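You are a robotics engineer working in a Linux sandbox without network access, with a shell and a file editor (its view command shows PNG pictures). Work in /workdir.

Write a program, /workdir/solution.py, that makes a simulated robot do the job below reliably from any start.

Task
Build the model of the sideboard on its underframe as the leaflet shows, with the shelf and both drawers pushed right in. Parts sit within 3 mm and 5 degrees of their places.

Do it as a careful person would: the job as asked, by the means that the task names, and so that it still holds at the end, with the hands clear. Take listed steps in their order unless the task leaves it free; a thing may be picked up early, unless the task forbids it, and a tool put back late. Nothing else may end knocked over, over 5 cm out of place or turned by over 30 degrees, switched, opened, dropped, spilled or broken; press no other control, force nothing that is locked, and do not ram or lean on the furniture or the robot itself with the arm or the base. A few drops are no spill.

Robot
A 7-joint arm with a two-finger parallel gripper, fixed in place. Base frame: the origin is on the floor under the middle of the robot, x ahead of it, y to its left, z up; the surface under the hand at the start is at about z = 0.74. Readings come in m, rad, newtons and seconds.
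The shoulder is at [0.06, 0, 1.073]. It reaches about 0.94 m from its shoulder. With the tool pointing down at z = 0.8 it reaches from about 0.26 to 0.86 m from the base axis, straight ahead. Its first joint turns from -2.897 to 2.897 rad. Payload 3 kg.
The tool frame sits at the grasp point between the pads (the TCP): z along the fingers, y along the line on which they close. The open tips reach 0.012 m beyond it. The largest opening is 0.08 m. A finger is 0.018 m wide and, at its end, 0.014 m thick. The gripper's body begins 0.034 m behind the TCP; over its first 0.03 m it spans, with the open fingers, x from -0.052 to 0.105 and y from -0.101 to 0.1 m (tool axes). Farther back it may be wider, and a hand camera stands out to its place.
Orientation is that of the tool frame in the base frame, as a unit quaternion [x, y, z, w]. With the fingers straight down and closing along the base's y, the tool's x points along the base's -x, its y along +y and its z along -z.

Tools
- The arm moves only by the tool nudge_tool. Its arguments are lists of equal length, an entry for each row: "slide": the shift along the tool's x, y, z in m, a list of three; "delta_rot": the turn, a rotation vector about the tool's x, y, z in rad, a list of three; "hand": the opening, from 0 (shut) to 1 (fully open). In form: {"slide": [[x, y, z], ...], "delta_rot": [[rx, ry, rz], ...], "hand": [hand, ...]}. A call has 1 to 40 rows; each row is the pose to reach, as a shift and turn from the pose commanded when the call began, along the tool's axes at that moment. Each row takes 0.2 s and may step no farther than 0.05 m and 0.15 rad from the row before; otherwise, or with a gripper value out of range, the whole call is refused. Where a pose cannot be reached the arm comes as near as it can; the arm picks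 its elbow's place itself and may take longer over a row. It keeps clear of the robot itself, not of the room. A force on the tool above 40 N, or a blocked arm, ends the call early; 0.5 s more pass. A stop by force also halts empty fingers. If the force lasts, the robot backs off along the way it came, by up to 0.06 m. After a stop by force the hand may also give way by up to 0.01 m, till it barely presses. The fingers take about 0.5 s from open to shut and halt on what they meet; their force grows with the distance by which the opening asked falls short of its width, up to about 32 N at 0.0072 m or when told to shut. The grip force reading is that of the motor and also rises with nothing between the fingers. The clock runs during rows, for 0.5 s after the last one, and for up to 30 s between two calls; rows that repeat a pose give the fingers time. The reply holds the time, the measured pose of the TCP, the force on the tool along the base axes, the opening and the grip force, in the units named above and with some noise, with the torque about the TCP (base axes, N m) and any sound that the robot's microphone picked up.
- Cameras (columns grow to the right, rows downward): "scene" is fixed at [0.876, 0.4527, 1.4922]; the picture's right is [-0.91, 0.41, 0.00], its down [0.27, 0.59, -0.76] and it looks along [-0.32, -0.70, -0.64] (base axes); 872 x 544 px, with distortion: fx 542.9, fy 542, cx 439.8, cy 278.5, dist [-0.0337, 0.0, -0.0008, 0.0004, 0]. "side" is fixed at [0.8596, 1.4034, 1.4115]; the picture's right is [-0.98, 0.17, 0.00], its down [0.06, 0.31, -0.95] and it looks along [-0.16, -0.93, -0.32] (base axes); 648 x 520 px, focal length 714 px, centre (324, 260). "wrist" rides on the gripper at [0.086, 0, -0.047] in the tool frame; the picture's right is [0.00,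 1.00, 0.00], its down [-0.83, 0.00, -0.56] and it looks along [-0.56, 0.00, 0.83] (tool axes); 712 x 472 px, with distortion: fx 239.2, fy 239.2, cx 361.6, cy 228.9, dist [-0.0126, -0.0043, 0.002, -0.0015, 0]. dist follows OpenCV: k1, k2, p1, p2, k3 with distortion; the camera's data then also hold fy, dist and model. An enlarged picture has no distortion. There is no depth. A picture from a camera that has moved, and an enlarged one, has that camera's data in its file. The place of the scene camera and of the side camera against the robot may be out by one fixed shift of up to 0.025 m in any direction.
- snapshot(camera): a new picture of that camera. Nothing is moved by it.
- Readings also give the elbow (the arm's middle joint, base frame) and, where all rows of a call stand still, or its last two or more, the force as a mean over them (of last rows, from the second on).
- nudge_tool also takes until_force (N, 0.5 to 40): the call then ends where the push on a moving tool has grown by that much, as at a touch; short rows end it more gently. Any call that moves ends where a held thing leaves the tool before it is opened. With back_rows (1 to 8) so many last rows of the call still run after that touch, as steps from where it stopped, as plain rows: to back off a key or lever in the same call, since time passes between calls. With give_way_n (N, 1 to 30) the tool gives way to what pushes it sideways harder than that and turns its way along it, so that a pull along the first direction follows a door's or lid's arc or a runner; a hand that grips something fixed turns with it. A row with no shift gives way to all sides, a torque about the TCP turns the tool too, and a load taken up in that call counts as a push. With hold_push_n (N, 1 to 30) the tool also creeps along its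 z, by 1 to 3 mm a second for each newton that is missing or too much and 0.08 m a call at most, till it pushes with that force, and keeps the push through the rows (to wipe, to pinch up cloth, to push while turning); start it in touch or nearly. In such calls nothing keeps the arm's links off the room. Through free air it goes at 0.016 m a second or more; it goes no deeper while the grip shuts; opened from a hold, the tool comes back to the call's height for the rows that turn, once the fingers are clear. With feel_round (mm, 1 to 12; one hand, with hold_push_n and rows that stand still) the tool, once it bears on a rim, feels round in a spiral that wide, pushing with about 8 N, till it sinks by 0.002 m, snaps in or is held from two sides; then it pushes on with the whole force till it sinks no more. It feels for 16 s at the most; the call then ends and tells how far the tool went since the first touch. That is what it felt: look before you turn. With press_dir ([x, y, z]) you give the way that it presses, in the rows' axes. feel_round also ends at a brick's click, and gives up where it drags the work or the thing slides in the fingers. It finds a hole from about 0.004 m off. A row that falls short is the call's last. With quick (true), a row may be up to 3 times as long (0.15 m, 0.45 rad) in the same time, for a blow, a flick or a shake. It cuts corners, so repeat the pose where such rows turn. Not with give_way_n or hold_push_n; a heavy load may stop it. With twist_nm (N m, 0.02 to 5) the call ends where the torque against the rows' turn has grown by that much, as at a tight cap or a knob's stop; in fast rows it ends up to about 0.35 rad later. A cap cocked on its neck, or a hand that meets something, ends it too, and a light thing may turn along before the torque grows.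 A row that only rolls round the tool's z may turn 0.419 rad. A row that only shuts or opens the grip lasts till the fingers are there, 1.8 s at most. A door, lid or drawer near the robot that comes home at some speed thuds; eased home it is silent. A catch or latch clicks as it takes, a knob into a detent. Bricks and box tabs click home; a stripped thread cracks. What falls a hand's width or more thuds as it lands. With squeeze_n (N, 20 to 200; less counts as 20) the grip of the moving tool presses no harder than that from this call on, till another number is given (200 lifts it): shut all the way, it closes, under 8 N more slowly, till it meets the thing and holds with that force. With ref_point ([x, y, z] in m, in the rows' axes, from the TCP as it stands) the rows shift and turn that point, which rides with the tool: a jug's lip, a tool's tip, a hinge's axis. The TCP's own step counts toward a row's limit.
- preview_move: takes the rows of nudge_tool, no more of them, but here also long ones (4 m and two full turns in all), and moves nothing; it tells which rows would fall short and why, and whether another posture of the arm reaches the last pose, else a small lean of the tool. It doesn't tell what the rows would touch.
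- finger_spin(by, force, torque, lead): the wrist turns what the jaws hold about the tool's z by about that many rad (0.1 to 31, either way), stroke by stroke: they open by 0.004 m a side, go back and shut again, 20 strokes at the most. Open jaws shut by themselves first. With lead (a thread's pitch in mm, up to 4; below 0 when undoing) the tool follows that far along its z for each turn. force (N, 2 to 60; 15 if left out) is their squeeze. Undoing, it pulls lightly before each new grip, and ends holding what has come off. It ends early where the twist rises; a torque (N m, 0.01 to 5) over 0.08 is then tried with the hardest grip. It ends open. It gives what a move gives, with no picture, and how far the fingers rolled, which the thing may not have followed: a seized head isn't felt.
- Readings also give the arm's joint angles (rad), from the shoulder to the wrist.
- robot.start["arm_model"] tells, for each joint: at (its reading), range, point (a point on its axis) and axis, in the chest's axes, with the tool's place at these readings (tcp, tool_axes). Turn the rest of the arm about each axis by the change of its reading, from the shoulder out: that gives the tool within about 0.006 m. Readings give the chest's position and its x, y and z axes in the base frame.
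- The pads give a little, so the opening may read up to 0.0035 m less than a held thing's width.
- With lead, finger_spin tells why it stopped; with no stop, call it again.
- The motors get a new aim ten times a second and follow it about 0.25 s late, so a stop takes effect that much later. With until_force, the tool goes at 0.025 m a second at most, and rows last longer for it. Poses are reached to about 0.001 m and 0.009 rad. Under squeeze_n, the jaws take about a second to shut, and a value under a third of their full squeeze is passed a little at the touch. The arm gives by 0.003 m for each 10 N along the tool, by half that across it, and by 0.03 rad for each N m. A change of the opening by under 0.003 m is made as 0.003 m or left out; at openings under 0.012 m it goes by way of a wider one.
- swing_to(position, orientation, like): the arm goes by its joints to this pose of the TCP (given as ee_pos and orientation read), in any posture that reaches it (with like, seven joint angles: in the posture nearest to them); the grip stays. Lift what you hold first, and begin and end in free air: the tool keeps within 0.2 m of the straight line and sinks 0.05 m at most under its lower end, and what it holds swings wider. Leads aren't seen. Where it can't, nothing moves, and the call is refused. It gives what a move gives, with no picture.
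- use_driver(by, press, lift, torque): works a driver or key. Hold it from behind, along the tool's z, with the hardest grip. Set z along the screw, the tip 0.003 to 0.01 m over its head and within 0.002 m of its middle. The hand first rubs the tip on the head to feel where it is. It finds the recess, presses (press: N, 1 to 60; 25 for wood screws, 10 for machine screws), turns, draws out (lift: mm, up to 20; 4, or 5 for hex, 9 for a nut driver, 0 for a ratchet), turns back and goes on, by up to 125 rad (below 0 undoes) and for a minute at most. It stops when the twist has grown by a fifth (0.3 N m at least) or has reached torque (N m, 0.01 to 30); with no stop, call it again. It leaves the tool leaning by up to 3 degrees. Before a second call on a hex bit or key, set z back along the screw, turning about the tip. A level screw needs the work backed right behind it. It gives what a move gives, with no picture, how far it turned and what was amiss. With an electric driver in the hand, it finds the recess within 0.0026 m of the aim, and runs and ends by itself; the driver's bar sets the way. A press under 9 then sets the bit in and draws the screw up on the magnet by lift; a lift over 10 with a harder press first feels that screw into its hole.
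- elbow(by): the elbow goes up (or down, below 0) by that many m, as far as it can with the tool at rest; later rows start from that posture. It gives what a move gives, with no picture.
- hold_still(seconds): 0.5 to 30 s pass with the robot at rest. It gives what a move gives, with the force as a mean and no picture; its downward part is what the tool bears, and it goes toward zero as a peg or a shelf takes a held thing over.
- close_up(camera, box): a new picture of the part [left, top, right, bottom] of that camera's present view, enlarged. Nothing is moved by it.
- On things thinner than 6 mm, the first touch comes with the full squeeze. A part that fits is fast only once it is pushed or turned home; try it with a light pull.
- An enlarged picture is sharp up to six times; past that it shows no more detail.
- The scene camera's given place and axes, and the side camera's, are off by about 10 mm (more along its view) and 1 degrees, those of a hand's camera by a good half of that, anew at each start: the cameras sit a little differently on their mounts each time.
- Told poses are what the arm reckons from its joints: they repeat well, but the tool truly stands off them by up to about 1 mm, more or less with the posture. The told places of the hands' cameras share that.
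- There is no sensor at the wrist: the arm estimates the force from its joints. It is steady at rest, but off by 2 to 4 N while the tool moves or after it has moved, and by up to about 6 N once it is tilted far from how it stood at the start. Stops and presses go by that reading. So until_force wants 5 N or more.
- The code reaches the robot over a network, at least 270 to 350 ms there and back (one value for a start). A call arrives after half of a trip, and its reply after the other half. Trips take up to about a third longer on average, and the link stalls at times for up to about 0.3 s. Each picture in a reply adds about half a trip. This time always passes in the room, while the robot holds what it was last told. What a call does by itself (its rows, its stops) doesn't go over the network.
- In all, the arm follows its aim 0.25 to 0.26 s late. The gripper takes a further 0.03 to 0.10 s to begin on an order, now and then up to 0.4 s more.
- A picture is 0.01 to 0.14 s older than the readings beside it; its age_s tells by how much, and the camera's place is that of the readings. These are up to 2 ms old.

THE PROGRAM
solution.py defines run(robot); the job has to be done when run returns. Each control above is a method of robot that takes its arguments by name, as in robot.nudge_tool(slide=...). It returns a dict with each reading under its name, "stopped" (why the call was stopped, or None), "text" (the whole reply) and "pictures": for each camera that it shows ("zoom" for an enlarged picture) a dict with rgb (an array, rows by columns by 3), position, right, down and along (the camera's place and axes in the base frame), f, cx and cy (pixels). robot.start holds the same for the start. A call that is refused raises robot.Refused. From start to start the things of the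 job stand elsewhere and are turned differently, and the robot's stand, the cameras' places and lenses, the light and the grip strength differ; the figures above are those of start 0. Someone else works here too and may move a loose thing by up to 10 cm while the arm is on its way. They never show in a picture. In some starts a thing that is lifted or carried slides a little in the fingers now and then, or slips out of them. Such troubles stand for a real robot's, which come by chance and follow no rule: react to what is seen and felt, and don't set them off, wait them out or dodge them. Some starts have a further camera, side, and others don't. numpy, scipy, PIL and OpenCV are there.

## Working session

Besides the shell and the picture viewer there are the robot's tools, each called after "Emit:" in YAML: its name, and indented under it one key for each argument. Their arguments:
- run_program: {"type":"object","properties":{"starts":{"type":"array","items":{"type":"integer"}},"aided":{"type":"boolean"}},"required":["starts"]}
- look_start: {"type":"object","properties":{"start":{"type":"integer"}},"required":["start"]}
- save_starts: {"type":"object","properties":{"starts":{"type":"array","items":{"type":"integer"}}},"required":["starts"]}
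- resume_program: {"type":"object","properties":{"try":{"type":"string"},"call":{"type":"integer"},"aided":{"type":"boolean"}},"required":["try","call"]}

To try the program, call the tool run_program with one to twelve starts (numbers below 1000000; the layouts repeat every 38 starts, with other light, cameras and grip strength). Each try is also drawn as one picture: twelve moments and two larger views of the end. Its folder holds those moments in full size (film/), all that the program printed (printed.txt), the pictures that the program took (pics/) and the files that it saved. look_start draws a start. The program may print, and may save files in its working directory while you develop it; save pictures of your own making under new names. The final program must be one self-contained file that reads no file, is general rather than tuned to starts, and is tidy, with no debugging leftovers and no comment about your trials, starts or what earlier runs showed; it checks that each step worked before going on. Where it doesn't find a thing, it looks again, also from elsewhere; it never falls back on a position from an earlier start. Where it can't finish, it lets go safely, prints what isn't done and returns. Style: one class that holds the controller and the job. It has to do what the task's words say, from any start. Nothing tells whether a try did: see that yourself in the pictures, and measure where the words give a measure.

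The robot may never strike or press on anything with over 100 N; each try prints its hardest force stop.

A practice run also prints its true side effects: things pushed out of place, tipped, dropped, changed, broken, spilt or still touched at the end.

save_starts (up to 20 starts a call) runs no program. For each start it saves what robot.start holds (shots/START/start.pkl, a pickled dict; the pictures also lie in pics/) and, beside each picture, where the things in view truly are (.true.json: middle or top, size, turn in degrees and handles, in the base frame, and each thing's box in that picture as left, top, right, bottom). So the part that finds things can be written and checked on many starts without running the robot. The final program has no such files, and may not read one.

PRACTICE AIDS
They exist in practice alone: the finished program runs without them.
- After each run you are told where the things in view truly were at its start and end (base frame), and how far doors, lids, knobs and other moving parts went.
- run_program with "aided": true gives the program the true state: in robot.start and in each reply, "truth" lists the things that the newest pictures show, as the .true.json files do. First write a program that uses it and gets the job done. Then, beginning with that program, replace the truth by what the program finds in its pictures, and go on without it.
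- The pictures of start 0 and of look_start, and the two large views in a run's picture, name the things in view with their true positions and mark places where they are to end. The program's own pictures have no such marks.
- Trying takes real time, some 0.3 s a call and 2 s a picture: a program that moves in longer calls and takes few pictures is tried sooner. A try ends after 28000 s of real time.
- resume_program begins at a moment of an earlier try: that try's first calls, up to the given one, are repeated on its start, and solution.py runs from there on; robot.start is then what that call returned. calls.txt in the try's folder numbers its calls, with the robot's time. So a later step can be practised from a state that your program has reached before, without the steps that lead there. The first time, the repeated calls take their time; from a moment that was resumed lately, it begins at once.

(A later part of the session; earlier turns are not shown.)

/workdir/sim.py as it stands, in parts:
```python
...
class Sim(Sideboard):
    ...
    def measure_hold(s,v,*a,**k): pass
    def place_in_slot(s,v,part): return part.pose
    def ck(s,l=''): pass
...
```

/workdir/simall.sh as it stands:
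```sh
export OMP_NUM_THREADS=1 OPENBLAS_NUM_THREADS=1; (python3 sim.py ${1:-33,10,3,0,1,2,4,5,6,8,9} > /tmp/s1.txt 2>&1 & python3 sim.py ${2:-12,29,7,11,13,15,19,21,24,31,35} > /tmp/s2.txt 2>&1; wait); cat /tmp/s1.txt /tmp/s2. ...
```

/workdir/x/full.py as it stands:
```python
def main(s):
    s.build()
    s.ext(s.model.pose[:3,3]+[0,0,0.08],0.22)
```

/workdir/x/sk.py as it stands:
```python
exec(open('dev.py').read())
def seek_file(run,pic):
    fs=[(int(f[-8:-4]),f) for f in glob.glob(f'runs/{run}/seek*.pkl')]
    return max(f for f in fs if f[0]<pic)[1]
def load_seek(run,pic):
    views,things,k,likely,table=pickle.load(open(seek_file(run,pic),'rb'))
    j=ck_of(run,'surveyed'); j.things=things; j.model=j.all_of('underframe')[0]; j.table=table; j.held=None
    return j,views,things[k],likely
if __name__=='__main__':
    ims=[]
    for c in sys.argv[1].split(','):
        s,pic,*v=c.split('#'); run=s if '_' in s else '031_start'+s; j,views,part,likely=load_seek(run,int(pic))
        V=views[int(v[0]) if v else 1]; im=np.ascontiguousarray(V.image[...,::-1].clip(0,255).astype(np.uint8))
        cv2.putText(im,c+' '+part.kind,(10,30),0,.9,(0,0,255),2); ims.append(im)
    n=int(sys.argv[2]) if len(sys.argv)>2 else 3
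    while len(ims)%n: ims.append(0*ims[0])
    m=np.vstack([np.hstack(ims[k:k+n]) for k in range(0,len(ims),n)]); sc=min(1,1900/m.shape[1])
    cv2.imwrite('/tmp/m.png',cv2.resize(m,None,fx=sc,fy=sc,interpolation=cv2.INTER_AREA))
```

```bash
cd /workdir; cat build.py; python3 build.py final; wc solution.py; sed -n 1,75p solution.py; grep -n -i -E "log\(|pickle|#DEV|\.ck\(|open\(|start [0-9]|trial|debug" solution.py; python3 -m pyflakes solution.py 2>&1 | head; tail -8 solution.py; awk 'length>150' solution.py | wc -l
```

```text
import sys,glob,os
src=''.join(open(f).read() for f in sorted(glob.glob('/workdir/src/[0-8]*.py')))
if sys.argv[1]=='final':
    src=''.join(l for l in src.splitlines(True) if '#DEV' not in l).rstrip()+'\n'
else:
    src+='\n'+open('/workdir/src/90_dev.py').read()+'\n'+open(sys.argv[1]).read()
compile(src,'solution.py','exec'); open('/workdir/solution.py','w').write(src)
  1934  13037 103695 solution.py
import itertools
from contextlib import suppress
from types import SimpleNamespace

import cv2
import numpy as np
from scipy import fft
from scipy.ndimage import gaussian_filter
from scipy.optimize import least_squares
from scipy.spatial.transform import Rotation

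MM = 0.001
EYE = np.eye(4)


# ---------------------------------------------------------------- poses (4 x 4 matrices)

def pose(position=(0, 0, 0), turn=(0, 0, 0)):
    """A pose from a position and a rotation vector or matrix."""
    turn = np.asarray(turn, float)
    result = np.eye(4)
    result[:3, :3] = turn if turn.ndim == 2 else Rotation.from_rotvec(turn).as_matrix()
    result[:3, 3] = position
    return result


def flat(x, y, z=0.0, yaw=0.0):
    return pose((x, y, z), (0, 0, yaw))


def at_mm(x, y, z, degrees=0):
    return flat(x * MM, y * MM, z * MM, np.radians(degrees))


def inv(a):
    return pose(-a[:3, :3].T @ a[:3, 3], a[:3, :3].T)


def apply(a, points):
    return np.asarray(points, float) @ a[:3, :3].T + a[:3, 3]


def shifted(a, by):
    return pose(a[:3, 3] + by, a[:3, :3])


def rotvec(a):
    return Rotation.from_matrix(a[:3, :3]).as_rotvec()


def yaw_of(a):
    return np.arctan2(a[1, 0], a[0, 0])


def wrap(angle):
    return (angle + np.pi) % (2 * np.pi) - np.pi


def norm(v, axis=-1):
    return np.linalg.norm(v, axis=axis)

# ---------------------------------------------------------------- the arm and its hand

SHOULDER = np.array([0.06, 0.0, 1.073])
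DOWN = np.diag([-1.0, 1.0, -1.0])
UP = np.array([0.0, 0.0, 1.0])
CAMERA_MOUNT = pose((0.0858, 0.0, -0.0479), Rotation.from_euler("zy", (np.pi / 2, -0.5974)).as_matrix())
TABLE_HEIGHT = 0.74
WIDEST = 0.08
ROW_SHIFT, ROW_TURN, ROWS = 0.045, 0.14, 40
STRIDE = 0.01
MAST = np.array([-0.15, 0.17])
TWIST_LIMITS = (-2.07, 3.64)
UPPER_ARM, FOREARM = 0.3266, 0.3928
ARM_LENGTH = UPPER_ARM + FOREARM
780:    return np.log((colour[..., 2] + 12) / (colour[..., 0] + 12))
795:        grey = np.log(image.mean(-1) + 10)
845:        def misses(trial):
846:            cameras = (told @ pose(trial[:3], trial[3:6]))[index]
848:            above = cameras[:, 2, 3:] - trial[6]
851:            return np.r_[((spots - means[mark]) * 0.3 / above).ravel(), np.full(60, trial[6] - TABLE_HEIGHT)] / MM
python3.13: No module named pyflakes
            print(f"All parts are put in, but these seem out of place: {', '.join(amiss)}." if amiss else "The sideboard is built.")
        except (Stuck, self.robot.Refused) as trouble:
            print(f"Stopped: {trouble}. Not done: {', '.join(step[0] for step in steps[self.done:]) or 'the last check'}.")
        self.withdraw()


def run(robot):
    Sideboard(robot).build()
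4
```

```bash
cd /workdir; sed -i 's/    def place_in_slot(s,v,part): return part.pose/&\n    def inspect(s): return []/' sim.py; sed -i 's/\btrial\b/guess/g' src/35_find.py; grep -n "guess" src/35_find.py | head; timeout 570 bash simall.sh 35,33,10,3,0 27,19,12,29,7 | cut -c1-330
```

```text
121:        def misses(guess):
122:            cameras = (told @ pose(guess[:3], guess[3:6]))[index]
124:            above = cameras[:, 2, 3:] - guess[6]
127:            return np.r_[((spots - means[mark]) * 0.3 / above).ravel(), np.full(60, guess[6] - TABLE_HEIGHT)] / MM
35 rows 2506 swivels 14 t 51 [upright, upright, upright, wide panel, drawer, drawer]  17:room@T>take=.008 COSTS  R 0.60
33 rows 2268 swivels 50 t 76 [wide panel, top board, drawer]  14:bar@T>take=.146 14:mast@T>take=.102 14:bar@take=.164 14:mast@take=.119 15:lim q4@T>sight=.025 17:room@T>take=.007 COSTS 14T>take=84 15T>sight=36 R 0.45
10 rows 2114 swivels 25 t 74 [drawer]  13:bar@T>take=.162 13:bar@take=.169 16:room@T>take=.005 16:lim q4@T>sight=.029 16:bar@T>sight=.145 COSTS 13T>take=33 16T>sight=41 R 0.49
3 rows 2175 swivels 26 t 58 [drawer, drawer]  15:room@T>level_shelf=.006 16:bar@T>sight=.154 COSTS  R 0.51
0 rows 2388 swivels 45 t 72 [upright, upright, drawer, drawer]  13:bar@T>take=.169 15:bar@T>sight=.166 17:room@T>set_down=.008 17:bar@T>sight=.165 17:bar@slide_in=.169 COSTS  R 0.48
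27 rows 2240 swivels 8 t 44 [wide panel, drawer, drawer]   COSTS  R 0.61
19 rows 2571 swivels 47 t 90 [narrow panel, narrow panel, wide panel, drawer]  17:HAND@reach_down=-.001 17:HAND@take=-.001 COSTS  R 0.54
12 rows 1994 swivels 21 t 44 []   COSTS  R 0.57
29 rows 2152 swivels 35 t 61 [drawer, drawer]  17:room@T>take=.007 17:bar@T>sight=.147 17:bar@slide_in=.152 17:bar@gets_to=.169 17:bar@T>push_home=.163 COSTS 17T>sight=30 R 0.47
7 rows 2121 swivels 34 t 58 [drawer]  17:room@T>take=.007 COSTS  R 0.49
```

```bash
cd /workdir; cp -r src old/src_046; python3 build.py x/full.py; cat x/sk_all.py; ls runs/0{37,40,44}_*/seek*.pkl | wc -l
```

```text
exec(open('x/sk.py').read().split("if __name__")[0])
import re
from multiprocessing import Pool
log=lambda *a:None
def cases(prefix='031'):
    out=[]
    for d in sorted(glob.glob(f'runs/{prefix}_*')):
        run=d.split('/')[1]; old=None
        for l in open(d+'/log.txt'):
            m=re.match(r'NOTE seek ([a-z ]*) (\S+) \[(.*) \| (.*)\]',l)
            if m: old=(m.group(1),float(m.group(2)),pose(np.array(m.group(3).split(),float)*MM,np.array(m.group(4).split(),float)*MM))
            m=re.search(r'NOTE true .*miss (\S+) tilt (\S+) z \[(\S+), (\S+)\] at \[(.*)\] r (\S+) pic (\d+)',l)
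            if m and old: out.append((run,int(m.group(7)),old,float(m.group(1)),m.group(2))); old=None
    return out
def fix(views):
    for v in views: v.ignored=None
    return views
def one(c):
    run,pic,old,miss,tilt=c
    j,views,part,likely=load_seek(run,pic); fix(views); t=time.time()
    if hasattr(j,'free_seats') and part.kind in PLATES: likely=list(likely)+[b.pose@s for b,s in j.free_seats(part.kind) if norm((b.pose@s-part.pose)[:2,3])<0.08]
    f=j.best_pose(views[:3],part,0.16,likely); n=3
    if len(views)>3 and not (f and f.support>0.72 and f.worth*f.support>200): f=j.best_pose(views,part,0.3,list(likely)+([f.pose] if f else [])); n=6
    sh=SHAPES[part.kind]; c0=apply(old[2],sh.hull.mean(0))
    if f is None: return '%s#%d %s NONE'%(run[9:],pic,part.kind),True,None
    d=norm(apply(f.pose,sh.hull.mean(0))-c0)/MM; z=(apply(f.pose,corners(sh))[:,2]-j.table)/MM
    odd=miss>6 or d>4 or f.support<0.73 or f.worth<450
    return '%s#%d %s old %.2f miss %.0f t%s | new n%d/%d %.2f w%.0f moved %.0f z %.0f-%.0f up %.2f %.0fs'%(run[9:],pic,part.kind,old[1],miss,tilt,n,len(views),f.support,f.worth,d,z.min(),z.max(),f.pose[2,2],time.time()-t),odd,f.pose
if __name__=='__main__':
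    cs=cases(sys.argv[2] if len(sys.argv)>2 else '031')
    if sys.argv[1]=='bad': cs=[c for c in cs if c[3]>6 and 'rack' not in c[2][0] or c[2][1]<0.73]
    elif sys.argv[1]!='all': cs=[c for c in cs if '%s#%d'%(c[0][9:],c[1]) in sys.argv[1].split(',')]
    res={}
    with Pool(2) as p:
        for c,(txt,odd,w) in zip(cs,p.imap(one,cs)):
            res[c[0],c[1]]=w
            if odd or sys.argv[1]!='all': print(txt,flush=True)
    pickle.dump(res,open('/tmp/seekres.pkl','wb')); print(len(cs))
71
```

Emit:
run_program:
  starts: [39,78,80,81,82,83,84,85,86,87,103,111]

```text
start 39: the program ran to its end; ended at 1290 s after 645 calls; force stops 0; side effects: none; picture: runs/046_start39/film.png
truly, at the start (base frame, m): model underframe middle [0.552, -0.007, 0.762], turned -87.0 degrees; bottom board middle [0.41, 0.226, 0.746], turned -92.0 degrees; top board middle [0.34, 0.195, 0.746], turned -90.0 degrees; bottom board middle [0.42, -0.233, 0.746], turned 86.0 degrees; top board middle [0.315, -0.184, 0.745], turned 83.0 degrees; upright middle [0.555, 0.395, 0.801], turned 174.0 degrees; upright middle [0.59, 0.391, 0.801], turned 174.0 degrees; grooved upright middle [0.485, 0.402, 0.801], turned 174.0 degrees; grooved upright middle [0.52, 0.398, 0.801], turned 174.0 degrees; upright middle [0.625, 0.388, 0.801], turned 174.0 degrees; wide back panel middle [0.603, -0.383, 0.795], turned -101.0 degrees; narrow back panel middle [0.637, -0.389, 0.795], turned -101.0 degrees; narrow back panel middle [0.672, -0.396, 0.795], turned -101.0 degrees; wide back panel middle [0.706, -0.403, 0.795], turned -101.0 degrees; striped model door middle [0.534, -0.37, 0.795], turned -101.0 degrees; striped model door middle [0.568, -0.376, 0.795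], turned -101.0 degrees
truly, at the end (base frame, m): model underframe middle [0.553, -0.009, 0.762], turned -88.0 degrees; bottom board middle [0.576, -0.008, 0.781], turned 92.0 degrees; top board middle [0.531, -0.01, 0.878], turned 92.0 degrees; bottom board middle [0.531, -0.01, 0.781], turned -88.0 degrees; top board middle [0.576, -0.008, 0.878], turned 92.0 degrees; upright middle [0.55, 0.069, 0.83], turned 92.0 degrees; upright middle [0.546, 0.154, 0.83], turned 92.0 degrees; grooved upright middle [0.554, -0.009, 0.83], turned -88.0 degrees; grooved upright middle [0.557, -0.087, 0.83], turned 92.0 degrees; upright middle [0.56, -0.172, 0.83], turned 92.0 degrees; wide back panel middle [0.587, 0.113, 0.828], turned 92.0 degrees; narrow back panel middle [0.59, 0.031, 0.828], turned 92.0 degrees; narrow back panel middle [0.595, -0.046, 0.828], turned -88.0 degrees; wide back panel middle [0.597, -0.128, 0.828], turned -88.0 degrees; striped model door middle [0.51, 0.11, 0.828], turned 92.0 degrees; striped model door middle [0.52, -0.131, 0.828], turned -88.0 degrees
The sideboard is built.

start 78: the program ran to its end; ended at 1082 s after 519 calls; force stops 0; side effects: none; picture: runs/046_start78/film.png
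truly, at the start (base frame, m): model underframe middle [0.648, 0.061, 0.762], turned -114.0 degrees; bottom board middle [0.473, 0.245, 0.745], turned 85.0 degrees; top board middle [0.376, 0.231, 0.746], turned -94.0 degrees; bottom board middle [0.458, -0.133, 0.746], turned 92.0 degrees; top board middle [0.376, -0.153, 0.746], turned -87.0 degrees; upright middle [0.688, 0.419, 0.801], turned 179.0 degrees; upright middle [0.723, 0.418, 0.801], turned 179.0 degrees; grooved upright middle [0.618, 0.42, 0.801], turned 179.0 degrees; grooved upright middle [0.653, 0.42, 0.801], turned 179.0 degrees; upright middle [0.758, 0.417, 0.801], turned 179.0 degrees; wide back panel middle [0.721, -0.313, 0.795], turned -98.0 degrees; narrow back panel middle [0.756, -0.318, 0.795], turned -98.0 degrees; narrow back panel middle [0.79, -0.323, 0.795], turned -98.0 degrees; wide back panel middle [0.825, -0.328, 0.795], turned -98.0 degrees; striped model door middle [0.652, -0.302, 0.795], turned -98.0 degrees; striped model door middle [0.686, -0.307, 0.795], turned -98.0 degrees
truly, at the end (base frame, m): model underframe middle [0.648, 0.061, 0.762], turned -115.0 degrees; bottom board middle [0.628, 0.07, 0.781], turned -115.0 degrees; top board middle [0.628, 0.07, 0.878], turned -114.0 degrees; bottom board middle [0.669, 0.051, 0.781], turned 66.0 degrees; top board middle [0.669, 0.051, 0.878], turned 66.0 degrees; upright middle [0.681, 0.132, 0.83], turned 66.0 degrees; upright middle [0.716, 0.209, 0.83], turned 65.0 degrees; grooved upright middle [0.649, 0.061, 0.83], turned -115.0 degrees; grooved upright middle [0.616, -0.011, 0.83], turned 66.0 degrees; upright middle [0.581, -0.088, 0.83], turned -114.0 degrees; wide back panel middle [0.734, 0.154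, 0.828], turned 66.0 degrees; narrow back panel middle [0.7, 0.08, 0.828], turned 65.0 degrees; narrow back panel middle [0.668, 0.009, 0.828], turned -114.0 degrees; wide back panel middle [0.634, -0.065, 0.828], turned -115.0 degrees; striped model door middle [0.664, 0.187, 0.828], turned 65.0 degrees; striped model door middle [0.563, -0.033, 0.828], turned 65.0 degrees
The sideboard is built.

start 80: the program ran to its end; ended at 1120 s after 536 calls; force stops 0; side effects: none; picture: runs/046_start80/film.png
truly, at the start (base frame, m): model underframe middle [0.443, 0.48, 0.762], turned 140.0 degrees; bottom board middle [0.166, 0.49, 0.746], turned -48.0 degrees; top board middle [0.094, 0.455, 0.746], turned -47.0 degrees; bottom board middle [0.437, 0.237, 0.746], turned 141.0 degrees; top board middle [0.38, 0.161, 0.746], turned -41.0 degrees; upright middle [0.178, 0.76, 0.801], turned -123.0 degrees; upright middle [0.198, 0.789, 0.801], turned -123.0 degrees; grooved upright middle [0.14, 0.701, 0.801], turned -123.0 degrees; grooved upright middle [0.159, 0.73, 0.801], turned -123.0 degrees; upright middle [0.217, 0.818, 0.801], turned -123.0 degrees; wide back panel middle [0.742, 0.244, 0.795], turned -39.0 degrees; narrow back panel middle [0.764, 0.271, 0.795], turned -39.0 degrees; narrow back panel middle [0.786, 0.298, 0.795], turned -39.0 degrees; wide back panel middle [0.808, 0.325, 0.795], turned -39.0 degrees; striped model door middle [0.698, 0.189, 0.795], turned -39.0 degrees; striped model door middle [0.72, 0.216, 0.795], turned -39.0 degrees
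truly, at the end (base frame, m): model underframe middle [0.444, 0.48, 0.762], turned 140.0 degrees; bottom board middle [0.43, 0.463, 0.781], turned -40.0 degrees; top board middle [0.431, 0.463, 0.878], turned -40.0 degrees; bottom board middle [0.459, 0.498, 0.781], turned 140.0 degrees; top board middle [0.459, 0.498, 0.878], turned 140.0 degrees; upright middle [0.385, 0.53, 0.83], turned 141.0 degrees; upright middle [0.319, 0.585, 0.83], turned -39.0 degrees; grooved upright middle [0.445, 0.481, 0.83], turned -40.0 degrees; grooved upright middle [0.505, 0.431, 0.83], turned 141.0 degrees; upright middle [0.57, 0.377, 0.83], turned -40.0 degrees; wide back panel middle [0.376, 0.588, 0.828], turned 140.0 degrees; narrow back panel middle [0.439, 0.536, 0.828], turned 140.0 degrees; narrow back panel middle [0.499, 0.486, 0.828], turned -40.0 degrees; wide back panel middle [0.562, 0.434, 0.828], turned 140.0 degrees; striped model door middle [0.327, 0.528, 0.828], turned 140.0 degrees; striped model door middle [0.513, 0.374, 0.828], turned -40.0 degrees
The sideboard is built.

start 81: the program ran to its end; ended at 994 s after 506 calls; force stops 0; side effects: none; picture: runs/046_start81/film.png
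truly, at the start (base frame, m): model underframe middle [0.62, -0.054, 0.762], turned 117.0 degrees; bottom board middle [0.418, 0.166, 0.746], turned -91.0 degrees; top board middle [0.349, 0.156, 0.746], turned -90.0 degrees; bottom board middle [0.414, -0.295, 0.746], turned 87.0 degrees; top board middle [0.328, -0.212, 0.746], turned -85.0 degrees; upright middle [0.558, 0.365, 0.801], turned 173.0 degrees; upright middle [0.593, 0.36, 0.801], turned 173.0 degrees; grooved upright middle [0.489, 0.374, 0.801], turned 173.0 degrees; grooved upright middle [0.524, 0.369, 0.801], turned 173.0 degrees; upright middle [0.628, 0.356, 0.801], turned 173.0 degrees; wide back panel middle [0.546, -0.433, 0.795], turned -87.0 degrees; narrow back panel middle [0.581, -0.431, 0.795], turned -87.0 degrees; narrow back panel middle [0.616, -0.429, 0.795], turned -87.0 degrees; wide back panel middle [0.651, -0.427, 0.795], turned -87.0 degrees; striped model door middle [0.476, -0.437, 0.795], turned -87.0 degrees; striped model door middle [0.511, -0.435, 0.795], turned -87.0 degrees
truly, at the end (base frame, m): model underframe middle [0.622, -0.056, 0.762], turned 117.0 degrees; bottom board middle [0.642, -0.046, 0.781], turned 117.0 degrees; top board middle [0.642, -0.046, 0.878], turned 117.0 degrees; bottom board middle [0.602, -0.067, 0.781], turned -63.0 degrees; top board middle [0.602, -0.067, 0.878], turned -63.0 degrees; upright middle [0.586, 0.013, 0.83], turned 117.0 degrees; upright middle [0.547, 0.088, 0.83], turned 117.0 degrees; grooved upright middle [0.622, -0.056, 0.83], turned -63.0 degrees; grooved upright middle [0.658, -0.126, 0.83], turned 118.0 degrees; upright middle [0.697, -0.202, 0.83], turned 117.0 degrees; wide back panel middle [0.601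, 0.068, 0.828], turned -63.0 degrees; narrow back panel middle [0.638, -0.004, 0.828], turned -63.0 degrees; narrow back panel middle [0.675, -0.073, 0.828], turned -63.0 degrees; wide back panel middle [0.712, -0.146, 0.828], turned -63.0 degrees; striped model door middle [0.532, 0.032, 0.828], turned -62.0 degrees; striped model door middle [0.643, -0.182, 0.828], turned -63.0 degrees
The sideboard is built.

start 82: the program ran to its end; ended at 1420 s after 674 calls; force stops 0; side effects: none; picture: runs/046_start82/film.png
truly, at the start (base frame, m): model underframe middle [0.435, -0.483, 0.762], turned 66.0 degrees; bottom board middle [0.456, -0.206, 0.746], turned -140.0 degrees; top board middle [0.368, -0.159, 0.746], turned -138.0 degrees; bottom board middle [0.144, -0.518, 0.746], turned 45.0 degrees; top board middle [0.108, -0.44, 0.746], turned -129.0 degrees; upright middle [0.733, -0.238, 0.801], turned 122.0 degrees; upright middle [0.751, -0.268, 0.801], turned 122.0 degrees; grooved upright middle [0.696, -0.179, 0.801], turned 122.0 degrees; grooved upright middle [0.714, -0.208, 0.801], turned 122.0 degrees; upright middle [0.77, -0.298, 0.801], turned 122.0 degrees; wide back panel middle [0.129, -0.77, 0.795], turned -151.0 degrees; narrow back panel middle [0.146, -0.801, 0.795], turned -151.0 degrees; narrow back panel middle [0.163, -0.832, 0.795], turned -151.0 degrees; wide back panel middle [0.18, -0.862, 0.795], turned -151.0 degrees; striped model door middle [0.096, -0.709, 0.795], turned -151.0 degrees; striped model door middle [0.112, -0.74, 0.795], turned -151.0 degrees
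truly, at the end (base frame, m): model underframe middle [0.435, -0.483, 0.762], turned 65.0 degrees; bottom board middle [0.456, -0.493, 0.781], turned 65.0 degrees; top board middle [0.456, -0.493, 0.878], turned 65.0 degrees; bottom board middle [0.415, -0.474, 0.781], turned -115.0 degrees; top board middle [0.415, -0.474, 0.878], turned -114.0 degrees; upright middle [0.468, -0.412, 0.83], turned 66.0 degrees; upright middle [0.503, -0.335, 0.83], turned 65.0 degrees; grooved upright middle [0.436, -0.483, 0.83], turned -115.0 degrees; grooved upright middle [0.403, -0.554, 0.83], turned 65.0 degrees; upright middle [0.368, -0.631, 0.83], turned 65.0 degrees; wide back panel middle [0.521, -0.39, 0.828], turned -115.0 degrees; narrow back panel middle [0.487, -0.463, 0.828], turned -115.0 degrees; narrow back panel middle [0.455, -0.535, 0.828], turned -115.0 degrees; wide back panel middle [0.42, -0.609, 0.828], turned -115.0 degrees; striped model door middle [0.451, -0.357, 0.828], turned -115.0 degrees; striped model door middle [0.35, -0.577, 0.828], turned -115.0 degrees
The sideboard is built.

start 83: the program ran to its end; ended at 1034 s after 510 calls; force stops 0; side effects: none; picture: runs/046_start83/film.png
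truly, at the start (base frame, m): model underframe middle [0.544, -0.03, 0.762], turned -87.0 degrees; bottom board middle [0.421, 0.204, 0.746], turned -90.0 degrees; top board middle [0.34, 0.199, 0.746], turned -89.0 degrees; bottom board middle [0.416, -0.249, 0.746], turned 87.0 degrees; top board middle [0.318, -0.219, 0.746], turned -87.0 degrees; upright middle [0.549, 0.401, 0.801], turned 178.0 degrees; upright middle [0.584, 0.4, 0.801], turned 178.0 degrees; grooved upright middle [0.479, 0.404, 0.801], turned 178.0 degrees; grooved upright middle [0.514, 0.403, 0.801], turned 178.0 degrees; upright middle [0.619, 0.398, 0.801], turned 178.0 degrees; wide back panel middle [0.564, -0.386, 0.795], turned -94.0 degrees; narrow back panel middle [0.599, -0.388, 0.795], turned -94.0 degrees; narrow back panel middle [0.634, -0.391, 0.795], turned -94.0 degrees; wide back panel middle [0.669, -0.393, 0.795], turned -94.0 degrees; striped model door middle [0.494, -0.382, 0.795], turned -94.0 degrees; striped model door middle [0.529, -0.384, 0.795], turned -94.0 degrees
truly, at the end (base frame, m): model underframe middle [0.545, -0.031, 0.762], turned -87.0 degrees; bottom board middle [0.568, -0.03, 0.781], turned 93.0 degrees; top board middle [0.523, -0.032, 0.878], turned 93.0 degrees; bottom board middle [0.523, -0.032, 0.781], turned -87.0 degrees; top board middle [0.568, -0.03, 0.878], turned -87.0 degrees; upright middle [0.541, 0.047, 0.83], turned 93.0 degrees; upright middle [0.537, 0.132, 0.83], turned 93.0 degrees; grooved upright middle [0.546, -0.031, 0.83], turned -87.0 degrees; grooved upright middle [0.549, -0.109, 0.83], turned 93.0 degrees; upright middle [0.554, -0.194, 0.83], turned 93.0 degrees; wide back panel middle [0.577, 0.091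, 0.828], turned 93.0 degrees; narrow back panel middle [0.582, 0.01, 0.828], turned -87.0 degrees; narrow back panel middle [0.587, -0.068, 0.828], turned -87.0 degrees; wide back panel middle [0.59, -0.15, 0.828], turned -87.0 degrees; striped model door middle [0.5, 0.087, 0.828], turned 93.0 degrees; striped model door middle [0.513, -0.153, 0.828], turned -87.0 degrees
The sideboard is built.

start 84: the program ran to its end; ended at 1120 s after 584 calls; force stops 0; side effects: none; picture: runs/046_start84/film.png
truly, at the start (base frame, m): model underframe middle [0.597, 0.032, 0.762], turned -79.0 degrees; bottom board middle [0.41, 0.175, 0.746], turned -92.0 degrees; top board middle [0.319, 0.208, 0.746], turned -93.0 degrees; bottom board middle [0.419, -0.244, 0.746], turned 94.0 degrees; top board middle [0.323, -0.181, 0.746], turned -89.0 degrees; upright middle [0.565, 0.408, 0.801], turned 178.0 degrees; upright middle [0.6, 0.407, 0.801], turned 178.0 degrees; grooved upright middle [0.495, 0.41, 0.801], turned 178.0 degrees; grooved upright middle [0.53, 0.409, 0.801], turned 178.0 degrees; upright middle [0.635, 0.406, 0.801], turned 178.0 degrees; wide back panel middle [0.562, -0.366, 0.795], turned -85.0 degrees; narrow back panel middle [0.597, -0.363, 0.795], turned -85.0 degrees; narrow back panel middle [0.632, -0.361, 0.795], turned -85.0 degrees; wide back panel middle [0.667, -0.358, 0.795], turned -85.0 degrees; striped model door middle [0.492, -0.372, 0.795], turned -85.0 degrees; striped model door middle [0.527, -0.369, 0.795], turned -85.0 degrees
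truly, at the end (base frame, m): model underframe middle [0.599, 0.03, 0.762], turned -79.0 degrees; bottom board middle [0.621, 0.034, 0.781], turned 101.0 degrees; top board middle [0.577, 0.026, 0.879], turned 101.0 degrees; bottom board middle [0.577, 0.026, 0.781], turned -79.0 degrees; top board middle [0.621, 0.034, 0.878], turned -79.0 degrees; upright middle [0.584, 0.106, 0.83], turned 101.0 degrees; upright middle [0.568, 0.19, 0.83], turned 101.0 degrees; grooved upright middle [0.599, 0.03, 0.83], turned -79.0 degrees; grooved upright middle [0.614, -0.047, 0.83], turned 101.0 degrees; upright middle [0.629, -0.13, 0.83], turned 101.0 degrees; wide back panel middle [0.614, 0.156, 0.828], turned 101.0 degrees; narrow back panel middle [0.629, 0.076, 0.828], turned -79.0 degrees; narrow back panel middle [0.645, -0.001, 0.828], turned -79.0 degrees; wide back panel middle [0.66, -0.081, 0.828], turned -79.0 degrees; striped model door middle [0.537, 0.14, 0.828], turned 101.0 degrees; striped model door middle [0.582, -0.096, 0.828], turned -79.0 degrees
The sideboard is built.

start 85: the program ran to its end; ended at 1168 s after 572 calls; force stops 0; side effects: none; picture: runs/046_start85/film.png
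truly, at the start (base frame, m): model underframe middle [0.485, -0.312, 0.762], turned -115.0 degrees; bottom board middle [0.506, -0.088, 0.746], turned -135.0 degrees; top board middle [0.461, -0.037, 0.745], turned 42.0 degrees; bottom board middle [0.23, -0.364, 0.746], turned 45.0 degrees; top board middle [0.137, -0.355, 0.746], turned -133.0 degrees; upright middle [0.802, -0.135, 0.801], turned 162.0 degrees; upright middle [0.835, -0.146, 0.801], turned 162.0 degrees; grooved upright middle [0.735, -0.114, 0.801], turned 162.0 degrees; grooved upright middle [0.768, -0.125, 0.801], turned 162.0 degrees; upright middle [0.869, -0.156, 0.801], turned 162.0 degrees; wide back panel middle [0.204, -0.62, 0.795], turned -162.0 degrees; narrow back panel middle [0.215, -0.654, 0.795], turned -162.0 degrees; narrow back panel middle [0.226, -0.687, 0.795], turned -162.0 degrees; wide back panel middle [0.237, -0.72, 0.795], turned -162.0 degrees; striped model door middle [0.182, -0.554, 0.795], turned -162.0 degrees; striped model door middle [0.193, -0.587, 0.795], turned -162.0 degrees
truly, at the end (base frame, m): model underframe middle [0.484, -0.314, 0.762], turned -114.0 degrees; bottom board middle [0.463, -0.305, 0.781], turned -114.0 degrees; top board middle [0.463, -0.305, 0.878], turned -114.0 degrees; bottom board middle [0.504, -0.323, 0.781], turned 66.0 degrees; top board middle [0.505, -0.323, 0.878], turned -114.0 degrees; upright middle [0.515, -0.243, 0.83], turned 66.0 degrees; upright middle [0.55, -0.165, 0.83], turned 66.0 degrees; grooved upright middle [0.484, -0.314, 0.83], turned -114.0 degrees; grooved upright middle [0.452, -0.386, 0.83], turned 66.0 degrees; upright middle [0.418, -0.463, 0.83], turned -114.0 degrees; wide back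 panel middle [0.568, -0.22, 0.828], turned 66.0 degrees; narrow back panel middle [0.535, -0.294, 0.828], turned -114.0 degrees; narrow back panel middle [0.504, -0.366, 0.828], turned -114.0 degrees; wide back panel middle [0.47, -0.44, 0.828], turned -114.0 degrees; striped model door middle [0.497, -0.188, 0.828], turned 66.0 degrees; striped model door middle [0.399, -0.409, 0.828], turned -114.0 degrees
The sideboard is built.

start 86: the program ran to its end; ended at 1601 s after 796 calls; force stops 0; side effects: none; picture: runs/046_start86/film.png
truly, at the start (base frame, m): model underframe middle [0.461, -0.285, 0.762], turned -135.0 degrees; bottom board middle [0.455, -0.051, 0.746], turned -134.0 degrees; top board middle [0.418, 0.027, 0.746], turned -135.0 degrees; bottom board middle [0.192, -0.317, 0.746], turned 45.0 degrees; top board middle [0.116, -0.277, 0.746], turned -131.0 degrees; upright middle [0.738, -0.142, 0.801], turned 131.0 degrees; upright middle [0.761, -0.168, 0.801], turned 131.0 degrees; grooved upright middle [0.692, -0.089, 0.801], turned 131.0 degrees; grooved upright middle [0.715, -0.115, 0.801], turned 131.0 degrees; upright middle [0.784, -0.194, 0.801], turned 131.0 degrees; wide back panel middle [0.144, -0.603, 0.795], turned -112.0 degrees; narrow back panel middle [0.176, -0.616, 0.795], turned -112.0 degrees; narrow back panel middle [0.209, -0.629, 0.795], turned -112.0 degrees; wide back panel middle [0.241, -0.642, 0.795], turned -112.0 degrees; striped model door middle [0.079, -0.577, 0.795], turned -112.0 degrees; striped model door middle [0.111, -0.59, 0.795], turned -112.0 degrees
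truly, at the end (base frame, m): model underframe middle [0.461, -0.286, 0.762], turned -136.0 degrees; bottom board middle [0.445, -0.27, 0.781], turned -136.0 degrees; top board middle [0.445, -0.27, 0.878], turned -136.0 degrees; bottom board middle [0.477, -0.302, 0.781], turned 44.0 degrees; top board middle [0.477, -0.303, 0.878], turned 44.0 degrees; upright middle [0.517, -0.232, 0.83], turned 44.0 degrees; upright middle [0.579, -0.173, 0.83], turned 44.0 degrees; grooved upright middle [0.461, -0.286, 0.83], turned -136.0 degrees; grooved upright middle [0.404, -0.34, 0.83], turned 44.0 degrees; upright middle [0.343, -0.399, 0.83], turned 44.0 degrees; wide back panel middle [0.574, -0.231, 0.828], turned 44.0 degrees; narrow back panel middle [0.515, -0.287, 0.828], turned 44.0 degrees; narrow back panel middle [0.46, -0.342, 0.828], turned 44.0 degrees; wide back panel middle [0.4, -0.398, 0.828], turned -136.0 degrees; striped model door middle [0.52, -0.175, 0.828], turned 44.0 degrees; striped model door middle [0.347, -0.342, 0.828], turned -136.0 degrees
The sideboard is built.

start 87: the program ran to its end; ended at 1050 s after 528 calls; force stops 0; side effects: none; picture: runs/046_start87/film.png
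truly, at the start (base frame, m): model underframe middle [0.586, 0.146, 0.762], turned -108.0 degrees; bottom board middle [0.428, 0.362, 0.746], turned -94.0 degrees; top board middle [0.338, 0.407, 0.746], turned -86.0 degrees; bottom board middle [0.428, -0.102, 0.745], turned -83.0 degrees; top board middle [0.341, -0.028, 0.746], turned -89.0 degrees; upright middle [0.589, 0.56, 0.801], turned 176.0 degrees; upright middle [0.624, 0.557, 0.801], turned 176.0 degrees; grooved upright middle [0.519, 0.565, 0.801], turned 176.0 degrees; grooved upright middle [0.554, 0.563, 0.801], turned 176.0 degrees; upright middle [0.659, 0.555, 0.801], turned 176.0 degrees; wide back panel middle [0.593, -0.244, 0.795], turned -115.0 degrees; narrow back panel middle [0.624, -0.258, 0.795], turned -115.0 degrees; narrow back panel middle [0.656, -0.273, 0.795], turned -115.0 degrees; wide back panel middle [0.688, -0.288, 0.795], turned -115.0 degrees; striped model door middle [0.529, -0.214, 0.795], turned -115.0 degrees; striped model door middle [0.561, -0.229, 0.795], turned -115.0 degrees
truly, at the end (base frame, m): model underframe middle [0.588, 0.147, 0.762], turned -107.0 degrees; bottom board middle [0.567, 0.154, 0.781], turned -107.0 degrees; top board middle [0.61, 0.14, 0.878], turned -107.0 degrees; bottom board middle [0.61, 0.14, 0.781], turned 73.0 degrees; top board middle [0.567, 0.153, 0.878], turned 73.0 degrees; upright middle [0.612, 0.221, 0.83], turned 73.0 degrees; upright middle [0.638, 0.302, 0.83], turned -107.0 degrees; grooved upright middle [0.589, 0.147, 0.83], turned -108.0 degrees; grooved upright middle [0.565, 0.072, 0.83], turned 72.0 degrees; upright middle [0.54, -0.009, 0.83], turned -107.0 degrees; wide back panel middle [0.661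, 0.25, 0.828], turned -107.0 degrees; narrow back panel middle [0.637, 0.172, 0.828], turned -108.0 degrees; narrow back panel middle [0.614, 0.098, 0.828], turned -107.0 degrees; wide back panel middle [0.589, 0.02, 0.828], turned -107.0 degrees; striped model door middle [0.588, 0.273, 0.828], turned -107.0 degrees; striped model door middle [0.515, 0.043, 0.828], turned -108.0 degrees
The sideboard is built.

start 103: the program ran to its end; ended at 994 s after 493 calls; force stops 0; side effects: none; picture: runs/046_start103/film.png
truly, at the start (base frame, m): model underframe middle [0.518, 0.4, 0.762], turned 158.0 degrees; bottom board middle [0.208, 0.487, 0.746], turned -46.0 degrees; top board middle [0.162, 0.384, 0.746], turned -40.0 degrees; bottom board middle [0.537, 0.167, 0.746], turned 134.0 degrees; top board middle [0.435, 0.136, 0.746], turned -49.0 degrees; upright middle [0.226, 0.711, 0.801], turned -117.0 degrees; upright middle [0.242, 0.743, 0.801], turned -117.0 degrees; grooved upright middle [0.195, 0.649, 0.801], turned -117.0 degrees; grooved upright middle [0.211, 0.68, 0.801], turned -117.0 degrees; upright middle [0.258, 0.774, 0.801], turned -117.0 degrees; wide back panel middle [0.777, 0.168, 0.795], turned -33.0 degrees; narrow back panel middle [0.796, 0.198, 0.795], turned -33.0 degrees; narrow back panel middle [0.815, 0.227, 0.795], turned -33.0 degrees; wide back panel middle [0.834, 0.256, 0.795], turned -33.0 degrees; striped model door middle [0.74, 0.109, 0.795], turned -33.0 degrees; striped model door middle [0.758, 0.139, 0.795], turned -33.0 degrees
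truly, at the end (base frame, m): model underframe middle [0.521, 0.401, 0.762], turned 158.0 degrees; bottom board middle [0.529, 0.422, 0.781], turned 158.0 degrees; top board middle [0.529, 0.422, 0.878], turned 158.0 degrees; bottom board middle [0.512, 0.38, 0.781], turned -22.0 degrees; top board middle [0.512, 0.381, 0.878], turned -22.0 degrees; upright middle [0.448, 0.431, 0.83], turned 158.0 degrees; upright middle [0.369, 0.463, 0.83], turned 158.0 degrees; grooved upright middle [0.52, 0.402, 0.83], turned -22.0 degrees; grooved upright middle [0.593, 0.372, 0.83], turned 158.0 degrees; upright middle [0.671, 0.34, 0.83], turned 158.0 degrees; wide back panel middle [0.423, 0.483, 0.828], turned -22.0 degrees; narrow back panel middle [0.498, 0.452, 0.828], turned -22.0 degrees; narrow back panel middle [0.571, 0.423, 0.828], turned -22.0 degrees; wide back panel middle [0.646, 0.392, 0.828], turned -22.0 degrees; striped model door middle [0.394, 0.411, 0.828], turned -22.0 degrees; striped model door middle [0.618, 0.32, 0.828], turned -22.0 degrees
The sideboard is built.

start 111: the program ran to its end; ended at 1582 s after 688 calls; force stops 1, the hardest at 40 N; side effects: none; picture: runs/046_start111/film.png
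truly, at the start (base frame, m): model underframe middle [0.539, -0.365, 0.762], turned -139.0 degrees; bottom board middle [0.58, -0.133, 0.746], turned -136.0 degrees; top board middle [0.537, -0.072, 0.746], turned -132.0 degrees; bottom board middle [0.328, -0.417, 0.746], turned 45.0 degrees; top board middle [0.217, -0.383, 0.746], turned -131.0 degrees; upright middle [0.849, -0.176, 0.801], turned 131.0 degrees; upright middle [0.872, -0.203, 0.801], turned 131.0 degrees; grooved upright middle [0.803, -0.123, 0.801], turned 131.0 degrees; grooved upright middle [0.826, -0.15, 0.801], turned 131.0 degrees; upright middle [0.895, -0.229, 0.801], turned 131.0 degrees; wide back panel middle [0.267, -0.687, 0.795], turned -124.0 degrees; narrow back panel middle [0.296, -0.707, 0.795], turned -124.0 degrees; narrow back panel middle [0.325, -0.726, 0.795], turned -124.0 degrees; wide back panel middle [0.354, -0.746, 0.795], turned -124.0 degrees; striped model door middle [0.209, -0.648, 0.795], turned -124.0 degrees; striped model door middle [0.238, -0.668, 0.795], turned -124.0 degrees
truly, at the end (base frame, m): model underframe middle [0.532, -0.401, 0.762], turned -148.0 degrees; bottom board middle [0.52, -0.382, 0.781], turned -148.0 degrees; top board middle [0.537, -0.072, 0.746], turned -132.0 degrees; bottom board middle [0.544, -0.42, 0.781], turned 32.0 degrees; top board middle [0.217, -0.383, 0.746], turned -131.0 degrees; upright middle [0.598, -0.36, 0.83], turned 32.0 degrees; upright middle [0.671, -0.315, 0.83], turned 31.0 degrees; grooved upright middle [0.532, -0.401, 0.83], turned -148.0 degrees; grooved upright middle [0.466, -0.442, 0.83], turned 32.0 degrees; upright middle [0.393, -0.487, 0.83], turned 32.0 degrees; wide back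 panel middle [0.658, -0.375, 0.828], turned 32.0 degrees; narrow back panel middle [0.589, -0.418, 0.828], turned 32.0 degrees; narrow back panel middle [0.523, -0.459, 0.828], turned 32.0 degrees; wide back panel middle [0.592, -0.267, 0.766], turned -148.0 degrees; striped model door middle [0.209, -0.648, 0.795], turned -124.0 degrees; striped model door middle [0.238, -0.668, 0.795], turned -124.0 degrees
Stopped: a wide panel could not be put in. Not done: back panel, door, door, back top board, front top board, shelf, lower drawer, upper drawer.
```

```bash
cd /workdir; grep -n -E "^(CK|NOTE|MOUNT|LOST|STEP)|force on the tool (is|above|exceed)|40 N" runs/046_start111/log.txt | cut -c1-170 | sed -n '/STEP 7/,$p' | head -120; for s in 39 78 80 81 82 83 84 85 86 87 103 111; do echo $s $(grep -c ^LOST runs/046_start$s/log.txt) $(grep -c "NOTE again" runs/046_start$s/log.txt) $(grep -c "NOTE drag" runs/046_start$s/log.txt) $(grep -c "NOTE unwind" runs/046_start$s/log.txt); done
```

```text
447:STEP 7 back panel
448:MOUNT wide panel effort 0.11 polar [-1.28  0.72  0.83 -0.88 -0.   -0.  ]
488:CK 250 done 8 real 1004
489:STEP 8 back panel
490:MOUNT narrow panel effort 0.11 polar [-1.25  0.75  0.83 -0.91 -0.    0.  ]
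530:CK 273 done 9 real 1094
531:STEP 9 back panel
532:MOUNT narrow panel effort 0.11 polar [-1.22  0.77  0.83 -0.94 -0.    0.  ]
572:CK 296 done 10 real 1163
573:STEP 10 back panel
574:MOUNT wide panel effort 1.39 polar [-1.2   0.8   0.83 -0.97 -0.    0.  ]
575:NOTE near effort 0.03 [0.00 29.30 85.00 | 1760.0 1760.0 -729.0] [-1.17  0.79  0.83 -1.   -0.66 -0.42]
587:MOUNT wide panel effort 1.36 polar [-1.2   0.8   0.83 -0.97 -0.   -0.  ]
588:NOTE near effort 0.06 [0.00 29.30 85.00 | 1760.0 -1760.0 729.0] [-1.17  0.79  0.83  2.14 -0.66 -0.43]
631:MOUNT wide panel effort 0.11 polar [-1.28  0.72  0.83 -0.88  0.   -0.  ]
820:MOUNT wide panel effort 0.04 polar [-1.25  0.75  0.83 -0.92 -0.    0.  ]
841:NOTE again wide panel [-2.34 0.78 16.61 | -1.0 69.2 -1.0]
849:NOTE   ... [3.82 0.79 22.33 | 0.6 177.2 0.2]
874:MOUNT wide panel effort 0.11 polar [-1.28  0.72  0.83 -0.89  0.    0.  ]
895:NOTE again wide panel [-8.91 0.81 14.26 | -0.3 -70.3 0.2]
903:NOTE   ... [-6.95 0.82 19.39 | 0.8 62.2 -2.1]
928:MOUNT wide panel effort 0.11 polar [-1.28  0.72  0.83 -0.89  0.    0.  ]
949:NOTE again wide panel [-8.43 0.84 13.93 | 0.5 -68.3 -0.2]
957:NOTE   ... [-8.44 0.85 13.92 | 0.6 -68.0 -0.2]
982:MOUNT wide panel effort 0.11 polar [-1.28  0.72  0.83 -0.89 -0.    0.  ]
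1004:NOTE again wide panel [-4.51 0.85 20.84 | 3.1 58.6 -1.1]
1012:NOTE   ... [-5.89 0.86 22.60 | 6.2 65.8 -1.8]
1037:MOUNT wide panel effort 0.11 polar [-1.28  0.72  0.83 -0.89  0.    0.  ]
1058:NOTE again wide panel [-6.15 0.85 13.49 | -1.9 -68.9 0.5]
1066:NOTE   ... [-5.64 0.86 19.04 | 2.2 45.8 -1.0]
1091:MOUNT wide panel effort 0.11 polar [-1.28  0.72  0.83 -0.89 -0.    0.  ]
1120:NOTE again wide panel [-1.18 -0.00 4.90 | 2.5 12.9 -0.5]
1128:NOTE   ... [-1.32 -0.00 5.01 | 4.7 12.8 -1.0]
1143:NOTE seek underframe 0.38 [508.20 -362.47 740.35 | 0.2 -2.1 -2587.8] w1771
1153:LOST stopped in row 5: the held thing left the tool; the commanded pose is now the measured one
1154:CK 501 lost real 1861
1171:NOTE seek wide panel 0.77 [429.70 -290.92 778.32 | -1423.2 -784.8 789.7] w785
1172:MOUNT wide panel effort 24.83 polar [-0.69  0.39  0.78  3.27  0.2  -1.56]
1173:NOTE near effort 4.84 [0.00 -29.30 85.00 | -1760.0 -1760.0 -729.0] [-0.69  0.39  0.81  0.13  0.1  -0.78]
1174:NOTE drag [-0.05  0.06  0.  ] [-0.68  0.42  0.83  0.    0.   -0.  ] trouble 1.01 then 0.00
1201:NOTE seek wide panel 0.92 [414.34 -256.79 742.83 | -495.1 -1512.2 -495.8] w783
1202:MOUNT wide panel effort 53.29 polar [-0.63  0.36  0.74  1.56 -0.01 -1.57]
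1203:NOTE near effort 4.36 [12.80 0.00 43.50 | 0.0 -959.9 -0.0] [-0.63  0.39  0.76 -0.01  0.    0.61]
1204:NOTE drag [ 0.02 -0.02 -0.  ] [-0.63  0.39  0.76  0.    0.   -0.  ] trouble 0.16 then 0.08
1231:NOTE seek wide panel 0.97 [427.55 -271.50 742.73 | -494.1 -1512.1 -494.8] w814
1232:MOUNT wide panel effort 53.23 polar [-0.64  0.38  0.74 -1.57  0.01 -1.57]
1233:NOTE near effort 2.66 [9.80 0.00 76.00 | -2221.4 0.0 2221.4] [-0.64  0.44  0.75  0.   -0.    0.  ]
1234:NOTE drag [ 0.01 -0.   -0.  ] [-0.64  0.41  0.76  0.    0.   -0.  ] trouble 0.16 then 0.08
1242: 539 t1160 send n5 {'hold_push_n': 6} err [-6.71 1.46 0.70 | 0.6 1.9 -0.0] F[1.3, 1.8, 0.8] q-0.9,0.4,0.2,2.6,-0.4,0.2,0.3 w0.0  stopped in row 5: the force on the t
1243:       {'hardest press of base, trunk or arm so far': '46 N', 'stopped in row 5': 'the force on the tool passed its limit at 40 N (the readings are from after the st
1262:NOTE seek wide panel 0.98 [429.61 -272.02 742.70 | -493.0 -1512.5 -493.9] w858
1263:MOUNT wide panel effort 53.24 polar [-0.64  0.38  0.74 -1.57  0.01 -1.57]
1264:NOTE near effort 1.75 [9.80 0.00 76.00 | -2221.4 0.0 2221.4] [-0.63  0.44  0.75  0.    0.    0.  ]
1265:NOTE drag [ 0.01 -0.   -0.  ] [-0.63  0.41  0.76  0.    0.   -0.  ] trouble 0.16 then 0.08
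1289:NOTE seek wide panel 0.98 [437.01 -272.93 742.72 | -498.2 -1511.1 -498.9] w872
1290:MOUNT wide panel effort 53.18 polar [-0.62  0.39  0.74  1.56 -0.02 -1.57]
1291:NOTE near effort 0.08 [9.80 0.00 76.00 | -2221.4 0.0 2221.4] [-0.63  0.45  0.75 -0.01 -0.    0.  ]
1313:NOTE down lies [-0.16  0.61  0.75  1.53  0.    0.  ] effort 0.12 then 0.12 [-242.92 -105.58 0.51 | -1.3 0.8 -916.3]
1315:LOST stopped in row 24: the held thing left the tool; the commanded pose is now the measured one
1316:CK 569 lost real 2080
1333:NOTE seek wide panel 0.97 [670.36 -82.80 742.87 | 1057.6 -1298.3 1057.4] w834
1334:MOUNT wide panel effort 49.63 polar [-0.26  0.62  0.74  0.06  1.57  0.09]
1335:NOTE near effort 0.12 [12.70 0.00 76.00 | -2902.5 0.0 1202.2] [-0.16  0.61  0.76  1.53 -0.79  0.03]
1383:MOUNT wide panel effort 0.03 polar [-0.16  0.75  0.83  0.88  0.    0.  ]
1425:NOTE seek underframe 0.39 [508.47 -362.57 740.03 | 0.4 -3.6 -2588.3] w1963
1427:LOST stopped in row 12: the held thing left the tool; the commanded pose is now the measured one
1428:CK 614 lost real 2262
1445:NOTE seek wide panel 0.88 [708.08 2.26 742.59 | 1140.5 -1250.8 1141.2] w842
1446:MOUNT wide panel effort 49.74 polar [-0.12  0.65  0.74  0.02  1.57  0.04]
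1447:NOTE near effort 0.12 [12.70 0.00 76.00 | -2902.5 0.0 1202.2] [-0.02  0.65  0.76  1.5  -0.78  0.05]
1494:MOUNT wide panel effort 0.03 polar [-0.16  0.75  0.83  0.88  0.    0.  ]
1515:LOST stopped in row 24: the held thing left the tool; the commanded pose is now the measured one
1516:CK 650 lost real 2398
1533:NOTE seek wide panel 0.64 [349.30 -575.92 770.38 | -646.1 995.6 1344.6] w384
1546:NOTE seek wide panel 0.69 [620.44 -313.19 742.84 | -1604.5 893.9 1604.6] w513
1547:MOUNT wide panel effort 51.82 polar [-0.44  0.58  0.74  1.   -0.85 -1.32]
1548:NOTE near effort 2.71 [-12.70 0.00 76.00 | 0.0 2356.2 0.0] [-0.45  0.58  0.76  2.57 -0.42 -0.66]
1549:NOTE drag [-0.02  0.06  0.  ] [-0.41  0.58  0.76 -0.26  0.   -0.45] trouble 1.92 then 0.10
1573:NOTE seek wide panel 0.92 [570.70 -232.66 743.83 | 559.7 1025.0 -921.5] w358
1574:MOUNT wide panel effort 36.46 polar [-0.49  0.62  0.78  1.03  0.56  0.97]
1575:NOTE near effort 1.63 [-9.80 0.00 76.00 | 2221.4 0.0 2221.4] [-0.44  0.57  0.76 -0.58 -0.26 -0.37]
1576:NOTE drag [-0.02  0.02  0.  ] [-0.41  0.58  0.77 -0.26 -0.   -0.45] trouble 0.19 then 0.09
1600:NOTE seek wide panel 0.85 [571.05 -233.03 741.07 | 505.8 908.5 -929.4] w463
39 2 2 2 1
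78 0 0 0 0
80 0 0 0 0
81 1 1 0 0
82 3 1 0 0
83 0 0 0 0
84 2 0 0 0
85 1 3 0 0
86 8 1 2 0
87 0 0 0 0
103 0 1 0 0
111 4 7 6 0
```

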